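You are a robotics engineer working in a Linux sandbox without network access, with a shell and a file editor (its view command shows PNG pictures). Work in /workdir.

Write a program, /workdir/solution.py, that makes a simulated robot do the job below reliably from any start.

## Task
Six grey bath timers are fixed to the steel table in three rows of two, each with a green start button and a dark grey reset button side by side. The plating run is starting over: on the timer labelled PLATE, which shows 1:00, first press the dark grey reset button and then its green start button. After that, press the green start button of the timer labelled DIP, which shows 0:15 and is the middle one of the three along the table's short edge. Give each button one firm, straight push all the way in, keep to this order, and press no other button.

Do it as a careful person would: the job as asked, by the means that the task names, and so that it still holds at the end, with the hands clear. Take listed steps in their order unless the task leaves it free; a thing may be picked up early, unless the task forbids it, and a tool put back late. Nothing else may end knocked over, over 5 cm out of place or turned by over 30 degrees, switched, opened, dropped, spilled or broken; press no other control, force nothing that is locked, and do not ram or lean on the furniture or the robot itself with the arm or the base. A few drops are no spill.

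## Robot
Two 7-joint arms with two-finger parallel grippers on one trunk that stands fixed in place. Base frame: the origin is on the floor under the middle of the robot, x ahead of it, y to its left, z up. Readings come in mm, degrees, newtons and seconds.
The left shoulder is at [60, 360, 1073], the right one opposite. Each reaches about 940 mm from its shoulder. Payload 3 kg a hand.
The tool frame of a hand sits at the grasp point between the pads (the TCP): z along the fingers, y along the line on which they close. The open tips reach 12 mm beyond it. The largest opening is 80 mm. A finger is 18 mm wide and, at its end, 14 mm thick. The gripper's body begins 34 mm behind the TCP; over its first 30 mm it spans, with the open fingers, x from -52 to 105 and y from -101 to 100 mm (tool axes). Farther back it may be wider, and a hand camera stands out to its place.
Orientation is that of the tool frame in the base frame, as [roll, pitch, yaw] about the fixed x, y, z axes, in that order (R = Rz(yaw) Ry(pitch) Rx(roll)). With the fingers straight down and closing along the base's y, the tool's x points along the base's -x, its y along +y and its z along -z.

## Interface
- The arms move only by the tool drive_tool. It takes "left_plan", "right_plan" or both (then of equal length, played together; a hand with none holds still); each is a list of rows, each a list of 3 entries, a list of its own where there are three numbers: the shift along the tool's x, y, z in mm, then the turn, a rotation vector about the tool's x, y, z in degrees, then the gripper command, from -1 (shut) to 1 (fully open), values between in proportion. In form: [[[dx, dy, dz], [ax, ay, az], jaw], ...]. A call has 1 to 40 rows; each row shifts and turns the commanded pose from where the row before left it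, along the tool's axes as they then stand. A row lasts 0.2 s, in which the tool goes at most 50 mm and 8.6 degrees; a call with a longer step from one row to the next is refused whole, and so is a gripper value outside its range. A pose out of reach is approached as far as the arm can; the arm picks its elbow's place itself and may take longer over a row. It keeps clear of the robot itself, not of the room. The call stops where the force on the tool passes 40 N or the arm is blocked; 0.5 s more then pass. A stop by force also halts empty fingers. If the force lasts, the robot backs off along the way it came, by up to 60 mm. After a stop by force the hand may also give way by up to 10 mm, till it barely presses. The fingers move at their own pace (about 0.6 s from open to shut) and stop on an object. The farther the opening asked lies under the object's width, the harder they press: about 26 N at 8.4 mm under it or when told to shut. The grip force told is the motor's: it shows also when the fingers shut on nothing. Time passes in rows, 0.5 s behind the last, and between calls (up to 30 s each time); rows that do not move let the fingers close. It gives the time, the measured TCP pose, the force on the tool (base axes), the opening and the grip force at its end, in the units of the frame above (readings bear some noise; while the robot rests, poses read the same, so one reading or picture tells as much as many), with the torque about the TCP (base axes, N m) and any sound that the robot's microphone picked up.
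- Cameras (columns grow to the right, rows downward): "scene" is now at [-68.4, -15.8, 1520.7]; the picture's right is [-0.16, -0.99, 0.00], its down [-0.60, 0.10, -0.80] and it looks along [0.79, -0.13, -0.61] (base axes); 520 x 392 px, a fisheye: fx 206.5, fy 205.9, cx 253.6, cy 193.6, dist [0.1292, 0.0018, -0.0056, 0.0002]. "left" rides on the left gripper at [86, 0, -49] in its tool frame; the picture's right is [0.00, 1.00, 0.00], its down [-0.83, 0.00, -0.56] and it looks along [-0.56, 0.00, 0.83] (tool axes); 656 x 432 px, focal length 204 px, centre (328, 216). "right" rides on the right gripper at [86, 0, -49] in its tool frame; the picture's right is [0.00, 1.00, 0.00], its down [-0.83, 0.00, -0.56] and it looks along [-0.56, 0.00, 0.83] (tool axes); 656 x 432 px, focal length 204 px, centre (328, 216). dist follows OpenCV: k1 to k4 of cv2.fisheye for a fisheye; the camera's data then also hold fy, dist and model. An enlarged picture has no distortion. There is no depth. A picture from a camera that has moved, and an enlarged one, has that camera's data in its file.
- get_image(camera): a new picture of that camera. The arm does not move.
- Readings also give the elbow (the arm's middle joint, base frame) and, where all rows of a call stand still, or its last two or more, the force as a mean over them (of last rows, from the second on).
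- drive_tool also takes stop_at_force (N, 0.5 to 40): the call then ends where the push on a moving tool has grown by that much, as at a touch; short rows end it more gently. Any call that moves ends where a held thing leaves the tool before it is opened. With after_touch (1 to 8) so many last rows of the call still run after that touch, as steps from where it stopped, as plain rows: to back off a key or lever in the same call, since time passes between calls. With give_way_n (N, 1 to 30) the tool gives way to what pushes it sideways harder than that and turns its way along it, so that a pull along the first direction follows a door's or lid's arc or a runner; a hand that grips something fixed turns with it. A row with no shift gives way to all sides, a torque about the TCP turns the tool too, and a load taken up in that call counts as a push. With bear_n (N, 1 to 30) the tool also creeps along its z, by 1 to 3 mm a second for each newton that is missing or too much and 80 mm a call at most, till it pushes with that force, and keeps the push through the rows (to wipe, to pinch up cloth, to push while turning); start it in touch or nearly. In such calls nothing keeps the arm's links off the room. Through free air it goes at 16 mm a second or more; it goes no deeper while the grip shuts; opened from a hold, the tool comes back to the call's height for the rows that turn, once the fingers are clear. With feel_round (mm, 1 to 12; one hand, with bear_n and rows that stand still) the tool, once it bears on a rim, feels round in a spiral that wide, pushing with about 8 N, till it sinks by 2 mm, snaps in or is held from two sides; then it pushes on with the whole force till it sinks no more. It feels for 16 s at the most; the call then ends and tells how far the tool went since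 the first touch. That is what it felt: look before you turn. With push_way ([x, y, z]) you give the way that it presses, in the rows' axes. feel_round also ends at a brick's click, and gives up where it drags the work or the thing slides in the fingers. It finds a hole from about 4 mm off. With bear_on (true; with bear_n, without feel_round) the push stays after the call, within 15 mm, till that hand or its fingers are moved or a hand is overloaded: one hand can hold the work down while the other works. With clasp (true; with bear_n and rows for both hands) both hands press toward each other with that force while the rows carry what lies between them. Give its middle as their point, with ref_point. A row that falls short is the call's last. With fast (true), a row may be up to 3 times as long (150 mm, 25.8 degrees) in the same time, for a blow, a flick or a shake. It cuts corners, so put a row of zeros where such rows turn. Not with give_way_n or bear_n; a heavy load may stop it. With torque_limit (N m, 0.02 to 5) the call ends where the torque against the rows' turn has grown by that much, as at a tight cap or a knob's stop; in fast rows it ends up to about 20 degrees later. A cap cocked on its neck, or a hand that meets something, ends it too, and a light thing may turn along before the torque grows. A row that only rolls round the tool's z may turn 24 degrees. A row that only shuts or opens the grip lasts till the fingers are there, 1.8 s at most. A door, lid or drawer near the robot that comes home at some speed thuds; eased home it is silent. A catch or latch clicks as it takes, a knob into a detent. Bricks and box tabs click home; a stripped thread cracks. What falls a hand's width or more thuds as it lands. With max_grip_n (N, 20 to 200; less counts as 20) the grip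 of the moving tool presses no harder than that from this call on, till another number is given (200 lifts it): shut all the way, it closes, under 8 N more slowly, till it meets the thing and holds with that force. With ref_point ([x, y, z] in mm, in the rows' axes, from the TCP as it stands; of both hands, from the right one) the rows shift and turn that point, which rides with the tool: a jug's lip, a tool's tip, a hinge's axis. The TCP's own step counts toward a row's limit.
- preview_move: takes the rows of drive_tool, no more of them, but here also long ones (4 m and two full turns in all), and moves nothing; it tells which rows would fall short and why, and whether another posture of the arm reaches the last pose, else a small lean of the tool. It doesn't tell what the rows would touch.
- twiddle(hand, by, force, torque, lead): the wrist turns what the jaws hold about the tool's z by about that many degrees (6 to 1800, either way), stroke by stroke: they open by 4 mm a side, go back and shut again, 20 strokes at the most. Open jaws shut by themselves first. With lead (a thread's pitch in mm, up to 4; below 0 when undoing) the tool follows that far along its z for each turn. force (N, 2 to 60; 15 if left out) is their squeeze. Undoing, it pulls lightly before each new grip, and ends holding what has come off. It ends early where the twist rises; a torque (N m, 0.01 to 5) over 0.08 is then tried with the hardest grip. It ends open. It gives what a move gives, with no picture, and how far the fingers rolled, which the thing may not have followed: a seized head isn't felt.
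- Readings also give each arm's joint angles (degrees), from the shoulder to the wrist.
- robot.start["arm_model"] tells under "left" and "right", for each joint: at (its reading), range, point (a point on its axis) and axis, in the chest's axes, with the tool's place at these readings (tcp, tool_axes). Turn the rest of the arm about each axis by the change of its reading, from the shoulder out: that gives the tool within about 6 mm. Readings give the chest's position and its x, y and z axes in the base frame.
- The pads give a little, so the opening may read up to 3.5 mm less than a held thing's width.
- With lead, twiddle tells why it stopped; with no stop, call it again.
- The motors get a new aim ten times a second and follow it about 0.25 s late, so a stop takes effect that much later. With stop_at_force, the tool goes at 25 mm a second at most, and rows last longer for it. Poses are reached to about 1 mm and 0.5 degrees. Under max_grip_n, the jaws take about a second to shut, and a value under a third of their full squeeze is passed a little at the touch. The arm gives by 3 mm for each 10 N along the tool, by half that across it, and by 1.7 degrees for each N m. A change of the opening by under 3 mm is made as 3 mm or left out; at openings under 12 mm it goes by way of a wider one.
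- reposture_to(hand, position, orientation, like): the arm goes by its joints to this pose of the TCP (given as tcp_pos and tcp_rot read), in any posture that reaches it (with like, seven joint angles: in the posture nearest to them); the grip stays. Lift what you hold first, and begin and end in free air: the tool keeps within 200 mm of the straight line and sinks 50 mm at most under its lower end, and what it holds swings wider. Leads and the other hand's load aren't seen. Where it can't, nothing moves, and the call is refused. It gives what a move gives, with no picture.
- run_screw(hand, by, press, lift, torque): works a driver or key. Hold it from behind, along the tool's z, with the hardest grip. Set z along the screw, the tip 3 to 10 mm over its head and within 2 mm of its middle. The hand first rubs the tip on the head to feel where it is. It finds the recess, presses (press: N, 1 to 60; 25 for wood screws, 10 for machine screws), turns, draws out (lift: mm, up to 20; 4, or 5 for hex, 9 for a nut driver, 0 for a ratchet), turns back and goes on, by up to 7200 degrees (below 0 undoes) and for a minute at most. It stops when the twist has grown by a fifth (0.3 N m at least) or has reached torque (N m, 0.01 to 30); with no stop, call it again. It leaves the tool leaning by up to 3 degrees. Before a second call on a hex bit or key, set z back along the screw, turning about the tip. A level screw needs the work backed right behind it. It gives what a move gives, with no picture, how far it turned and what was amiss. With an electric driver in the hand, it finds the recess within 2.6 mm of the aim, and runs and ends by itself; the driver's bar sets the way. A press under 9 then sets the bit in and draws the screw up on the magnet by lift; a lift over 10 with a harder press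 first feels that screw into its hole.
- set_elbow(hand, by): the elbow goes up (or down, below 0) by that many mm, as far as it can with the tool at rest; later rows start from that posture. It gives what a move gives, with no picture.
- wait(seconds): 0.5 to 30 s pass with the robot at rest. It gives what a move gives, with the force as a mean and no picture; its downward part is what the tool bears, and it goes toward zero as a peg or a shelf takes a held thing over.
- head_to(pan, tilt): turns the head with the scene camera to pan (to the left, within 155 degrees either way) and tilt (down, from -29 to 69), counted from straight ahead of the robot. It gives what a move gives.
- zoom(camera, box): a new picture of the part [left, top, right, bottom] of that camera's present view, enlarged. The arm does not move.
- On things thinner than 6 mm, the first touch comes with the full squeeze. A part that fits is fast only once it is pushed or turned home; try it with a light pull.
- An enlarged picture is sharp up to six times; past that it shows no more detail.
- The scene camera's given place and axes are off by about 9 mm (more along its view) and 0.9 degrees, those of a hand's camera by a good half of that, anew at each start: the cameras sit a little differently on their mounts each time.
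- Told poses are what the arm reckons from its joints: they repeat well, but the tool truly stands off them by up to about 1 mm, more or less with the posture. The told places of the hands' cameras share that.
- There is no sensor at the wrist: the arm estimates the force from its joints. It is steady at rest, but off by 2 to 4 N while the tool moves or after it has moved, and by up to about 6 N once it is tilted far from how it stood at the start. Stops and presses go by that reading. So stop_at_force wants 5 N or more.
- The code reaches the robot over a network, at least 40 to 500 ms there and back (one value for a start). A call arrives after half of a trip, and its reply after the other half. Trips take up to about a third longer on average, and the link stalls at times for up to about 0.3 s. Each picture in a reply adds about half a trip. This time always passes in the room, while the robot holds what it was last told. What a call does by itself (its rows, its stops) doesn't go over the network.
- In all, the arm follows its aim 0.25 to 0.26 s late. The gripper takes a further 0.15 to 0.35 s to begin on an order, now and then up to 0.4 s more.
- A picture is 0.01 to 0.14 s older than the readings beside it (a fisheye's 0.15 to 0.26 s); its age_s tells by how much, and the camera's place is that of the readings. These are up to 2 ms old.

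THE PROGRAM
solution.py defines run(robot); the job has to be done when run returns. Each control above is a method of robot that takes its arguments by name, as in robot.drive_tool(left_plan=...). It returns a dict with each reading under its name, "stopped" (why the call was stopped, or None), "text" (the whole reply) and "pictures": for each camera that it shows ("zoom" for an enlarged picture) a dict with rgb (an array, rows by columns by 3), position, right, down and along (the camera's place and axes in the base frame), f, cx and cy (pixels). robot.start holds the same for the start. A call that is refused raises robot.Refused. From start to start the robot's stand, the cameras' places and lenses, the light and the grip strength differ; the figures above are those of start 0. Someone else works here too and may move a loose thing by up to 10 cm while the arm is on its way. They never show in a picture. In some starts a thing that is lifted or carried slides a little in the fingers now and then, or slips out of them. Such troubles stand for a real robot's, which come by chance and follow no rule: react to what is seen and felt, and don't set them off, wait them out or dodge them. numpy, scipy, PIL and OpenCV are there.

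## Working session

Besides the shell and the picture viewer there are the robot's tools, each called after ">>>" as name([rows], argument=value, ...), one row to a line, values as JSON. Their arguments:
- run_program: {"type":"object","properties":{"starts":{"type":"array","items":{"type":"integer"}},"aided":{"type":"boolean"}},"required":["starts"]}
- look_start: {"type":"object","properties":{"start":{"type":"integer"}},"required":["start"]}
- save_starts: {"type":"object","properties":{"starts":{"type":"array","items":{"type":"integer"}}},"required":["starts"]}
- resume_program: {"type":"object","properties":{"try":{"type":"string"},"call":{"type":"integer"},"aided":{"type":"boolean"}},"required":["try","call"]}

Start 0 reads:
time: 0.0
left_tcp_pos: [531.0, 170.8, 1091.9]
left_tcp_rot: [180.0, 0.0, 179.9]
left_force: [0.0, 0.0, 0.0]
left_torque: [0.0, 0.0, 0.0]
left_gripper_width: 80.2
left_grip_force: 0.0
left_joint angles: [16.8, -7.8, 4.8, 124.4, 0.7, 63.4, 21.3]
left_elbow: [94.9, 341.9, 1397.1]
right_tcp_pos: [554.0, -234.5, 1150.6]
right_tcp_rot: [-180.0, 0.0, 180.0]
right_force: [0.0, 0.0, 0.0]
right_torque: [0.0, 0.0, 0.0]
right_gripper_width: 80.2
right_grip_force: 0.1
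right_joint angles: [8.5, -9.2, 5.4, 117.2, 0.9, 71.9, 13.5]
right_elbow: [88.9, -347.9, 1397.8]
chest position: [-0.1, -0.0, 1073.0]
chest axes: [[1.0, 0.0, 0.0], [0.0, 1.0, 0.0], [0.0, 0.0, 1.0]]
head pan, tilt: [-9.4, 37.3]
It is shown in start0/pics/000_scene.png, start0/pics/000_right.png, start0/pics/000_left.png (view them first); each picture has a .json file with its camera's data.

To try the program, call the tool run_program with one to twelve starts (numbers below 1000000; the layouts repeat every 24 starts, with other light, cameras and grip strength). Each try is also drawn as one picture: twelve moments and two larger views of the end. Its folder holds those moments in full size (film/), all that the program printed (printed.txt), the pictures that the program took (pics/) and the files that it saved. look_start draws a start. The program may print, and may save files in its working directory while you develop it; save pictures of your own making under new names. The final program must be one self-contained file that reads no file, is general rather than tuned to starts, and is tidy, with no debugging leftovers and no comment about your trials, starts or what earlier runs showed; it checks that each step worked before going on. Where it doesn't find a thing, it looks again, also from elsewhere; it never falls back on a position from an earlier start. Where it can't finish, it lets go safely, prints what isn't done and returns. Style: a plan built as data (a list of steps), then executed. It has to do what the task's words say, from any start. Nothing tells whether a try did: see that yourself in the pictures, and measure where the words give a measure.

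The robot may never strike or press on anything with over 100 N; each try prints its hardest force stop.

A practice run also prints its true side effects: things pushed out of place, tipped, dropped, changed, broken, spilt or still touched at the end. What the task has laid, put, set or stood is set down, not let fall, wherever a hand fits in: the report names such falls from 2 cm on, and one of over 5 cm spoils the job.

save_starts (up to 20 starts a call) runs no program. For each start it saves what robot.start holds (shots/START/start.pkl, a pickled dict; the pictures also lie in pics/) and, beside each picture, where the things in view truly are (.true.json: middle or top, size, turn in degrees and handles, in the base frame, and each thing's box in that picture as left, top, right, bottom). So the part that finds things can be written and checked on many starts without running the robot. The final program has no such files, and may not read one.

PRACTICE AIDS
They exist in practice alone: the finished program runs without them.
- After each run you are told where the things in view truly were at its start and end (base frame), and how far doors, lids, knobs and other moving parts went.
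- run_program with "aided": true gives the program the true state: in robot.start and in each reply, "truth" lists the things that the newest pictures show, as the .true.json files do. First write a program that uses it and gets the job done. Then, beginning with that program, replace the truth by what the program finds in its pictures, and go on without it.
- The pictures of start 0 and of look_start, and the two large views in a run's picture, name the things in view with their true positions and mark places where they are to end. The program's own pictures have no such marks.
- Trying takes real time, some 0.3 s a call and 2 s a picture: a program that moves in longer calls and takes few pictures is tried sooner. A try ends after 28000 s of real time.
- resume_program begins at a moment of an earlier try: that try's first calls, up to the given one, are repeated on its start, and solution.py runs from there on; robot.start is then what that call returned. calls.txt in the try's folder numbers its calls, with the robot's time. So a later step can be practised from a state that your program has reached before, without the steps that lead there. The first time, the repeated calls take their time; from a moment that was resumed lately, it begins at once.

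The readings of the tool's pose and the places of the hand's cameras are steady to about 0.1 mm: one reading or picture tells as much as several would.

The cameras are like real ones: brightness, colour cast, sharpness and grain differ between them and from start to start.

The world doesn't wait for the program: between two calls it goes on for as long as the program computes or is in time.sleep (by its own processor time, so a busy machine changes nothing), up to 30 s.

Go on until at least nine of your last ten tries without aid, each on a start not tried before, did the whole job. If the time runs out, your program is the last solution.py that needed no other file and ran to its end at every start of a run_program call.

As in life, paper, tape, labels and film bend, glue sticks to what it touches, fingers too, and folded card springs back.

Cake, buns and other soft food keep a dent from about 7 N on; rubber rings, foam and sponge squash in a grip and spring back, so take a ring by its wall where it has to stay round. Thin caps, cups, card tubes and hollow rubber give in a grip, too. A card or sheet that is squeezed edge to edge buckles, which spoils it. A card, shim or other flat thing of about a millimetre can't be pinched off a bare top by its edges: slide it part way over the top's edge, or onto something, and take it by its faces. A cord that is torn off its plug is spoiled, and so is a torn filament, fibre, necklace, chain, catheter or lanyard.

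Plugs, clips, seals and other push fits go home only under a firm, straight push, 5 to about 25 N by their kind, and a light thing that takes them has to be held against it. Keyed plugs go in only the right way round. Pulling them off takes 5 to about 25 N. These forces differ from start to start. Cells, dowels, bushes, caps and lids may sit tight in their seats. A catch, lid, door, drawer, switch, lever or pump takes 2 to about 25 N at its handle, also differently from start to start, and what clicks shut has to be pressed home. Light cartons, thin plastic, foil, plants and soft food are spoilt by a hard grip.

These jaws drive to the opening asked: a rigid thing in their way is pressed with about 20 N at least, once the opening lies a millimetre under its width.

```bash
cd /workdir; ls -laR . | head -50; cat start0/pics/*.json
```

```text
.:
total 16
drwxr-xr-x  4 agent agent 4096 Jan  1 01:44 .
drwxr-xr-x 22 root  root  4096 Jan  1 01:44 ..
drwxr-xr-x  2 agent agent 4096 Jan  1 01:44 pics
drwxr-xr-x  3 agent agent 4096 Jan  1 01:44 start0

./pics:
total 8
drwxr-xr-x 2 agent agent 4096 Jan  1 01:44 .
drwxr-xr-x 4 agent agent 4096 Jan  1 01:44 ..

./start0:
total 12
drwxr-xr-x 3 agent agent 4096 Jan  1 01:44 .
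drwxr-xr-x 4 agent agent 4096 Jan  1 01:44 ..
drwxr-xr-x 2 agent agent 4096 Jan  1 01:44 pics

./start0/pics:
total 1296
drwxr-xr-x 2 agent agent   4096 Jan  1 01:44 .
drwxr-xr-x 3 agent agent   4096 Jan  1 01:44 ..
-rw-r--r-- 1 agent agent    195 Jan  1  1970 000_left.json
-rw-r--r-- 1 agent agent 501754 Jan  1  1970 000_left.png
-rw-r--r-- 1 agent agent    195 Jan  1  1970 000_right.json
-rw-r--r-- 1 agent agent 495697 Jan  1  1970 000_right.png
-rw-r--r-- 1 agent agent    271 Jan  1  1970 000_scene.json
-rw-r--r-- 1 agent agent 299400 Jan  1  1970 000_scene.png
{"position": [444.6, 170.4, 1141.4], "right": [-0.0001, 1.0, -0.0008], "down": [0.8274, 0.0005, 0.5616], "along": [0.5616, -0.0006, -0.8274], "f": 204.5, "cx": 328.0, "cy": 216.0, "age_s": 0.035}{"position": [468.0, -234.0, 1199.4], "right": [-0.0011, 1.0, -0.0005], "down": [0.8273, 0.0011, 0.5617], "along": [0.5617, 0.0001, -0.8273], "f": 204.5, "cx": 328.0, "cy": 216.0, "age_s": 0.026}{"position": [-68.4, -15.8, 1520.7], "right": [-0.1635, -0.9865, 0.0], "down": [-0.5972, 0.099, -0.796], "along": [0.7853, -0.1301, -0.6053], "f": 206.5, "cx": 253.6, "cy": 193.6, "fy": 205.9, "dist": [0.1292, 0.0018, -0.0056, 0.0002], "model": "fisheye", "age_s": 0.219}
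```

View /workdir/start0/pics/000_scene.png

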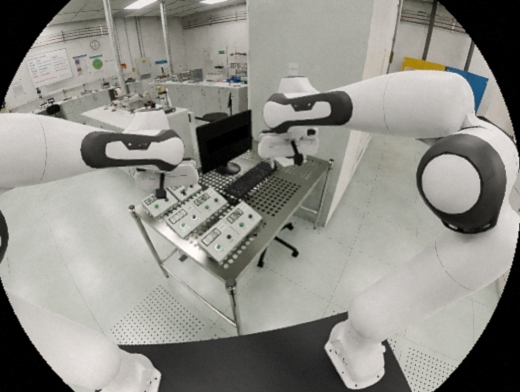

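View /workdir/start0/pics/000_right.png

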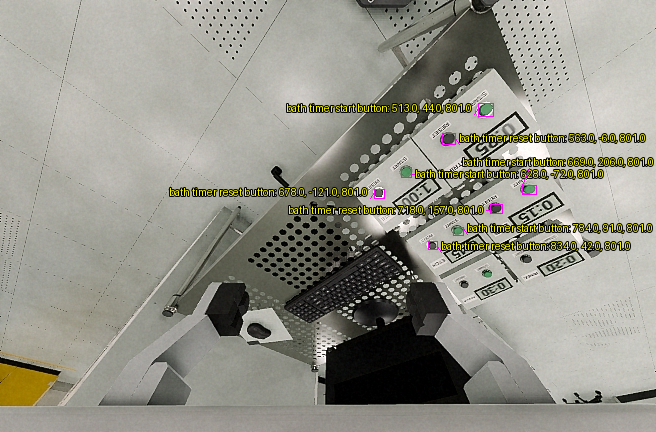

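View /workdir/start0/pics/000_left.png

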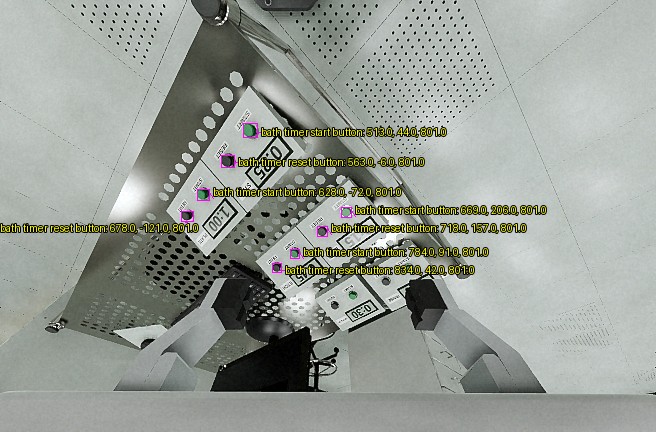

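>>> save_starts(starts=[0,1,2,3,4,5,6,7,8,9,10,11])

```text
shots/0: start.pkl, pics/000_scene.true.json, pics/000_right.true.json, pics/000_left.true.json
shots/1: start.pkl, pics/000_scene.true.json, pics/000_right.true.json, pics/000_left.true.json
shots/2: start.pkl, pics/000_scene.true.json, pics/000_right.true.json, pics/000_left.true.json
shots/3: start.pkl, pics/000_scene.true.json, pics/000_right.true.json, pics/000_left.true.json
shots/4: start.pkl, pics/000_scene.true.json, pics/000_right.true.json, pics/000_left.true.json
shots/5: start.pkl, pics/000_scene.true.json, pics/000_right.true.json, pics/000_left.true.json
shots/6: start.pkl, pics/000_scene.true.json, pics/000_right.true.json, pics/000_left.true.json
shots/7: start.pkl, pics/000_scene.true.json, pics/000_right.true.json, pics/000_left.true.json
shots/8: start.pkl, pics/000_scene.true.json, pics/000_right.true.json, pics/000_left.true.json
shots/9: start.pkl, pics/000_scene.true.json, pics/000_right.true.json, pics/000_left.true.json
shots/10: start.pkl, pics/000_scene.true.json, pics/000_right.true.json, pics/000_left.true.json
shots/11: start.pkl, pics/000_scene.true.json, pics/000_right.true.json, pics/000_left.true.json
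```

>>> look_start(start=1)

```text
time: 0.0
left_tcp_pos: [642.5, 106.5, 1066.7]
left_tcp_rot: [180.0, 0.0, -180.0]
left_force: [0.0, 0.0, 0.0]
left_torque: [0.0, 0.0, 0.0]
left_gripper_width: 80.0
left_grip_force: 0.0
left_joint angles: [19.0, 15.4, 5.1, 98.9, -1.5, 65.8, 24.5]
left_elbow: [211.8, 299.9, 1356.2]
right_tcp_pos: [563.4, -395.8, 1061.1]
right_tcp_rot: [-180.0, 0.0, 180.0]
right_force: [0.0, 0.0, 0.0]
right_torque: [0.0, 0.0, 0.0]
right_gripper_width: 80.0
right_grip_force: 0.0
right_joint angles: [-5.1, -6.6, 1.0, 127.8, 0.1, 58.9, -4.2]
right_elbow: [106.1, -363.1, 1395.9]
chest position: [-0.1, 0.1, 1073.0]
chest axes: [[1.0, 0.0, 0.0], [0.0, 1.0, 0.0], [0.0, 0.0, 1.0]]
head pan, tilt: [-6.4, 24.2]
pictures: runs/002_start1/pics/000_scene.png, runs/002_start1/pics/000_right.png, runs/002_start1/pics/000_left.png
```

>>> save_starts(starts=[12,13,14,15,16,17,18,19,20,21,22,23])

```text
shots/12: start.pkl, pics/000_scene.true.json, pics/000_right.true.json, pics/000_left.true.json
shots/13: start.pkl, pics/000_scene.true.json, pics/000_right.true.json, pics/000_left.true.json
shots/14: start.pkl, pics/000_scene.true.json, pics/000_right.true.json, pics/000_left.true.json
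shots/15: start.pkl, pics/000_scene.true.json, pics/000_right.true.json, pics/000_left.true.json
shots/16: start.pkl, pics/000_scene.true.json, pics/000_right.true.json, pics/000_left.true.json
shots/17: start.pkl, pics/000_scene.true.json, pics/000_right.true.json, pics/000_left.true.json
shots/18: start.pkl, pics/000_scene.true.json, pics/000_right.true.json, pics/000_left.true.json
shots/19: start.pkl, pics/000_scene.true.json, pics/000_right.true.json, pics/000_left.true.json
shots/20: start.pkl, pics/000_scene.true.json, pics/000_right.true.json, pics/000_left.true.json
shots/21: start.pkl, pics/000_scene.true.json, pics/000_right.true.json, pics/000_left.true.json
shots/22: start.pkl, pics/000_scene.true.json, pics/000_right.true.json, pics/000_left.true.json
shots/23: start.pkl, pics/000_scene.true.json, pics/000_right.true.json, pics/000_left.true.json
```

```bash
cd /workdir; ls shots/0 shots/0/pics; cat shots/0/pics/000_scene.true.json; echo; cat shots/0/pics/000_right.true.json; python3 -c "
import pickle
d=pickle.load(open('shots/0/start.pkl','rb'))
for k,v in d.items():
    if k!='pictures': print(k,repr(v))
    else:
        for c,p in v.items(): print(c,{a:(b if a!='rgb' else b.shape) for a,b in p.items()})
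"; nproc; python3 -c "import cv2,scipy,numpy,PIL;print(cv2.__version__,scipy.__version__,numpy.__version__,PIL.__version__)"; pip list 2>/dev/null
```

```text
shots/0:
pics
start.pkl

shots/0/pics:
000_left.json
000_left.png
000_left.true.json
000_right.json
000_right.png
000_right.true.json
000_scene.json
000_scene.png
000_scene.true.json
{"time_s": 0.0, "things": [{"name": "bath timer reset button", "centre": [678.0, -121.0, 801.0], "handles": [[677.0, -122.0, 804.0]], "moves": "slides", "axis": [0.28, 0.28, -0.92], "now": -0.0, "shut_open": [0.0, 3.0]}, {"name": "bath timer start button", "centre": [628.0, -72.0, 801.0], "handles": [[627.0, -73.0, 804.0]], "moves": "slides", "axis": [0.28, 0.28, -0.92], "now": -0.0, "shut_open": [0.0, 3.0]}, {"name": "bath timer start button", "centre": [669.0, 206.0, 801.0], "handles": [[668.0, 205.0, 804.0]], "moves": "slides", "axis": [0.28, 0.28, -0.92], "now": -0.0, "shut_open": [0.0, 3.0]}, {"name": "bath timer start button", "centre": [513.0, 44.0, 801.0], "handles": [[512.0, 43.0, 804.0]], "moves": "slides", "axis": [0.28, 0.28, -0.92], "now": -0.0, "shut_open": [0.0, 3.0]}, {"name": "bath timer reset button", "centre": [563.0, -6.0, 801.0], "handles": [[562.0, -7.0, 804.0]], "moves": "slides", "axis": [0.28, 0.28, -0.92], "now": -0.0, "shut_open": [0.0, 3.0]}, {"name": "bath timer reset button", "centre": [718.0, 157.0, 801.0], "handles": [[717.0, 156.0, 804.0]], "moves": "slides", "axis": [0.28, 0.28, -0.92], "now": -0.0, "shut_open": [0.0, 3.0]}, {"name": "bath timer start button", "centre": [784.0, 91.0, 801.0], "handles": [[783.0, 90.0, 804.0]], "moves": "slides", "axis": [0.28, 0.28, -0.92], "now": -0.0, "shut_open": [0.0, 3.0]}, {"name": "bath timer reset button", "centre": [834.0, 42.0, 801.0], "handles": [[832.0, 40.0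, 804.0]], "moves": "slides", "axis": [0.28, 0.28, -0.92], "now": -0.0, "shut_open": [0.0, 3.0]}]}
{"time_s": 0.0, "things": [{"name": "bath timer reset button", "centre": [678.0, -121.0, 801.0], "handles": [[677.0, -122.0, 804.0]], "moves": "slides", "axis": [0.28, 0.28, -0.92], "now": -0.0, "shut_open": [0.0, 3.0], "box": [374, 189, 384, 198]}, {"name": "bath timer start button", "centre": [628.0, -72.0, 801.0], "handles": [[627.0, -73.0, 804.0]], "moves": "slides", "axis": [0.28, 0.28, -0.92], "now": -0.0, "shut_open": [0.0, 3.0], "box": [401, 167, 411, 177]}, {"name": "bath timer start button", "centre": [669.0, 206.0, 801.0], "handles": [[668.0, 205.0, 804.0]], "moves": "slides", "axis": [0.28, 0.28, -0.92], "now": -0.0, "shut_open": [0.0, 3.0], "box": [522, 185, 536, 194]}, {"name": "bath timer start button", "centre": [513.0, 44.0, 801.0], "handles": [[512.0, 43.0, 804.0]], "moves": "slides", "axis": [0.28, 0.28, -0.92], "now": -0.0, "shut_open": [0.0, 3.0], "box": [478, 103, 493, 116]}, {"name": "bath timer reset button", "centre": [563.0, -6.0, 801.0], "handles": [[562.0, -7.0, 804.0]], "moves": "slides", "axis": [0.28, 0.28, -0.92], "now": -0.0, "shut_open": [0.0, 3.0], "box": [442, 133, 455, 144]}, {"name": "bath timer reset button", "centre": [718.0, 157.0, 801.0], "handles": [[717.0, 156.0, 804.0]], "moves": "slides", "axis": [0.28, 0.28, -0.92], "now": -0.0, "shut_open": [0.0, 3.0], "box": [490, 204, 502, 213]}, {"name": "bath timer start button", "centre": [784.0, 91.0, 801.0], "handles": [[783.0, 90.0, 804.0]], "moves": "slides", "axis": [0.28, 0.28, -0.92], "now": -0.0, "shut_open": [0.0, 3.0], "box": [453, 227, 463, 235]}, {"name": "bath timer reset button", "centre": [834.0, 42.0, 801.0], "handles": [[832.0, 40.0, 804.0]], "moves": "slides", "axis": [0.28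, 0.28, -0.92], "now": -0.0, "shut_open": [0.0, 3.0], "box": [428, 241, 437, 249]}]}stopped None
text 'time: 0.0\nleft_tcp_pos: [531.0, 170.8, 1091.9]\nleft_tcp_rot: [180.0, 0.0, 179.9]\nleft_force: [0.0, 0.0, 0.0]\nleft_torque: [0.0, 0.0, 0.0]\nleft_gripper_width: 80.2\nleft_grip_force: 0.0\nleft_joint angles: [16.8, -7.8, 4.8, 124.4, 0.7, 63.4, 21.3]\nleft_elbow: [94.9, 341.9, 1397.1]\nright_tcp_pos: [554.0, -234.5, 1150.6]\nright_tcp_rot: [-180.0, 0.0, 180.0]\nright_force: [0.0, 0.0, 0.0]\nright_torque: [0.0, 0.0, 0.0]\nright_gripper_width: 80.2\nright_grip_force: 0.1\nright_joint angles: [8.5, -9.2, 5.4, 117.2, 0.9, 71.9, 13.5]\nright_elbow: [88.9, -347.9, 1397.8]\nchest position: [-0.1, -0.0, 1073.0]\nchest axes: [[1.0, 0.0, 0.0], [0.0, 1.0, 0.0], [0.0, 0.0, 1.0]]\nhead pan, tilt: [-9.4, 37.3]'
time 0.0
left_tcp_pos [531.0, 170.8, 1091.9]
left_tcp_rot [180.0, 0.0, 179.9]
left_force [0.0, 0.0, 0.0]
left_torque [0.0, 0.0, 0.0]
left_gripper_width 80.2
left_grip_force 0.0
left_joint angles [16.8, -7.8, 4.8, 124.4, 0.7, 63.4, 21.3]
left_elbow [94.9, 341.9, 1397.1]
right_tcp_pos [554.0, -234.5, 1150.6]
right_tcp_rot [-180.0, 0.0, 180.0]
right_force [0.0, 0.0, 0.0]
right_torque [0.0, 0.0, 0.0]
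right_gripper_width 80.2
right_grip_force 0.1
right_joint angles [8.5, -9.2, 5.4, 117.2, 0.9, 71.9, 13.5]
right_elbow [88.9, -347.9, 1397.8]
chest position [-0.1, -0.0, 1073.0]
chest axes [[1.0, 0.0, 0.0], [0.0, 1.0, 0.0], [0.0, 0.0, 1.0]]
head pan, tilt [-9.4, 37.3]
scene {'position': array([ -68.4,  -15.8, 1520.7]), 'right': array([-0.1635, -0.9865,  0.    ]), 'down': array([-0.5972,  0.099 , -0.796 ]), 'along': array([ 0.7853, -0.1301, -0.6053]), 'f': 206.5, 'cx': 253.6, 'cy': 193.6, 'fy': 205.9, 'dist': array([ 0.1292,  0.0018, -0.0056,  0.0002]), 'model': 'fisheye', 'age_s': 0.219, 'rgb': (392, 520, 3)}
right {'position': array([ 468. , -234. , 1199.4]), 'right': array([-1.1e-03,  1.0e+00, -5.0e-04]), 'down': array([0.8273, 0.0011, 0.5617]), 'along': array([ 5.617e-01,  1.000e-04, -8.273e-01]), 'f': 204.5, 'cx': 328.0, 'cy': 216.0, 'age_s': 0.026, 'rgb': (432, 656, 3)}
left {'position': array([ 444.6,  170.4, 1141.4]), 'right': array([-1.e-04,  1.e+00, -8.e-04]), 'down': array([8.274e-01, 5.000e-04, 5.616e-01]), 'along': array([ 5.616e-01, -6.000e-04, -8.274e-01]), 'f': 204.5, 'cx': 328.0, 'cy': 216.0, 'age_s': 0.035, 'rgb': (432, 656, 3)}
arm_model {'left': {'at': [16.84, -7.76, 4.85, 124.36, 0.72, 63.38, 21.26], 'range': [[-164.0, 164.0], [-99.0, 99.0], [-164.0, 164.0], [6.0, 174.0], [-164.0, 164.0], [-33.0, 179.0], [-209.0, 119.0]], 'point': [[60.0, 360.0, 0.0], [60.0, 360.0, 0.0], [19.2, 372.4, 313.1], [95.1, 342.1, 324.2], [449.0, 202.9, 225.9], [449.0, 202.9, 225.9], [531.0, 170.9, 118.9]], 'axis': [[0.0, 0.0, -1.0], [0.2897, 0.9571, 0.0], [0.1293, -0.0391, -0.9908], [0.3687, 0.9295, 0.0114], [-0.8329, 0.3249, 0.4481], [0.3635, 0.9316, 0.0001], [-0.0001, -0.0001, 1.0]], 'slides': [False, False, False, False, False, False, False], 'tcp': [531.0, 170.9, 18.9], 'tool_axes':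 [[-1.0, 0.0009, -0.0001], [0.0009, 1.0, 0.0001], [0.0001, 0.0001, -1.0]]}, 'right': {'at': [8.53, -9.21, 5.37, 117.22, 0.91, 71.95, 13.54], 'range': [[-164.0, 164.0], [-99.0, 99.0], [-164.0, 164.0], [6.0, 174.0], [-164.0, 164.0], [-33.0, 179.0], [-209.0, 119.0]], 'point': [[60.0, -360.0, 0.0], [60.0, -360.0, 0.0], [10.0, -367.5, 311.9], [89.0, -347.8, 325.1], [468.5, -255.0, 284.6], [468.5, -255.0, 284.6], [554.1, -234.4, 177.6]], 'axis': [[0.0, 0.0, 1.0], [-0.1483, 0.9889, 0.0], [-0.1583, -0.0238, 0.9871], [-0.239, 0.9709, -0.015], [0.9244, 0.2228, -0.3097], [-0.2343, 0.9722, 0.0001], [0.0002, 0.0002, -1.0]], 'slides': [False, False, False, False, False, False, False], 'tcp': [554.1, -234.4, 77.6], 'tool_axes': [[-1.0, -0.0002, -0.0002], [-0.0002, 1.0, 0.0002], [0.0002, 0.0002, -1.0]]}}
2
4.12.0 1.16.1 2.3.5 12.3.0
```

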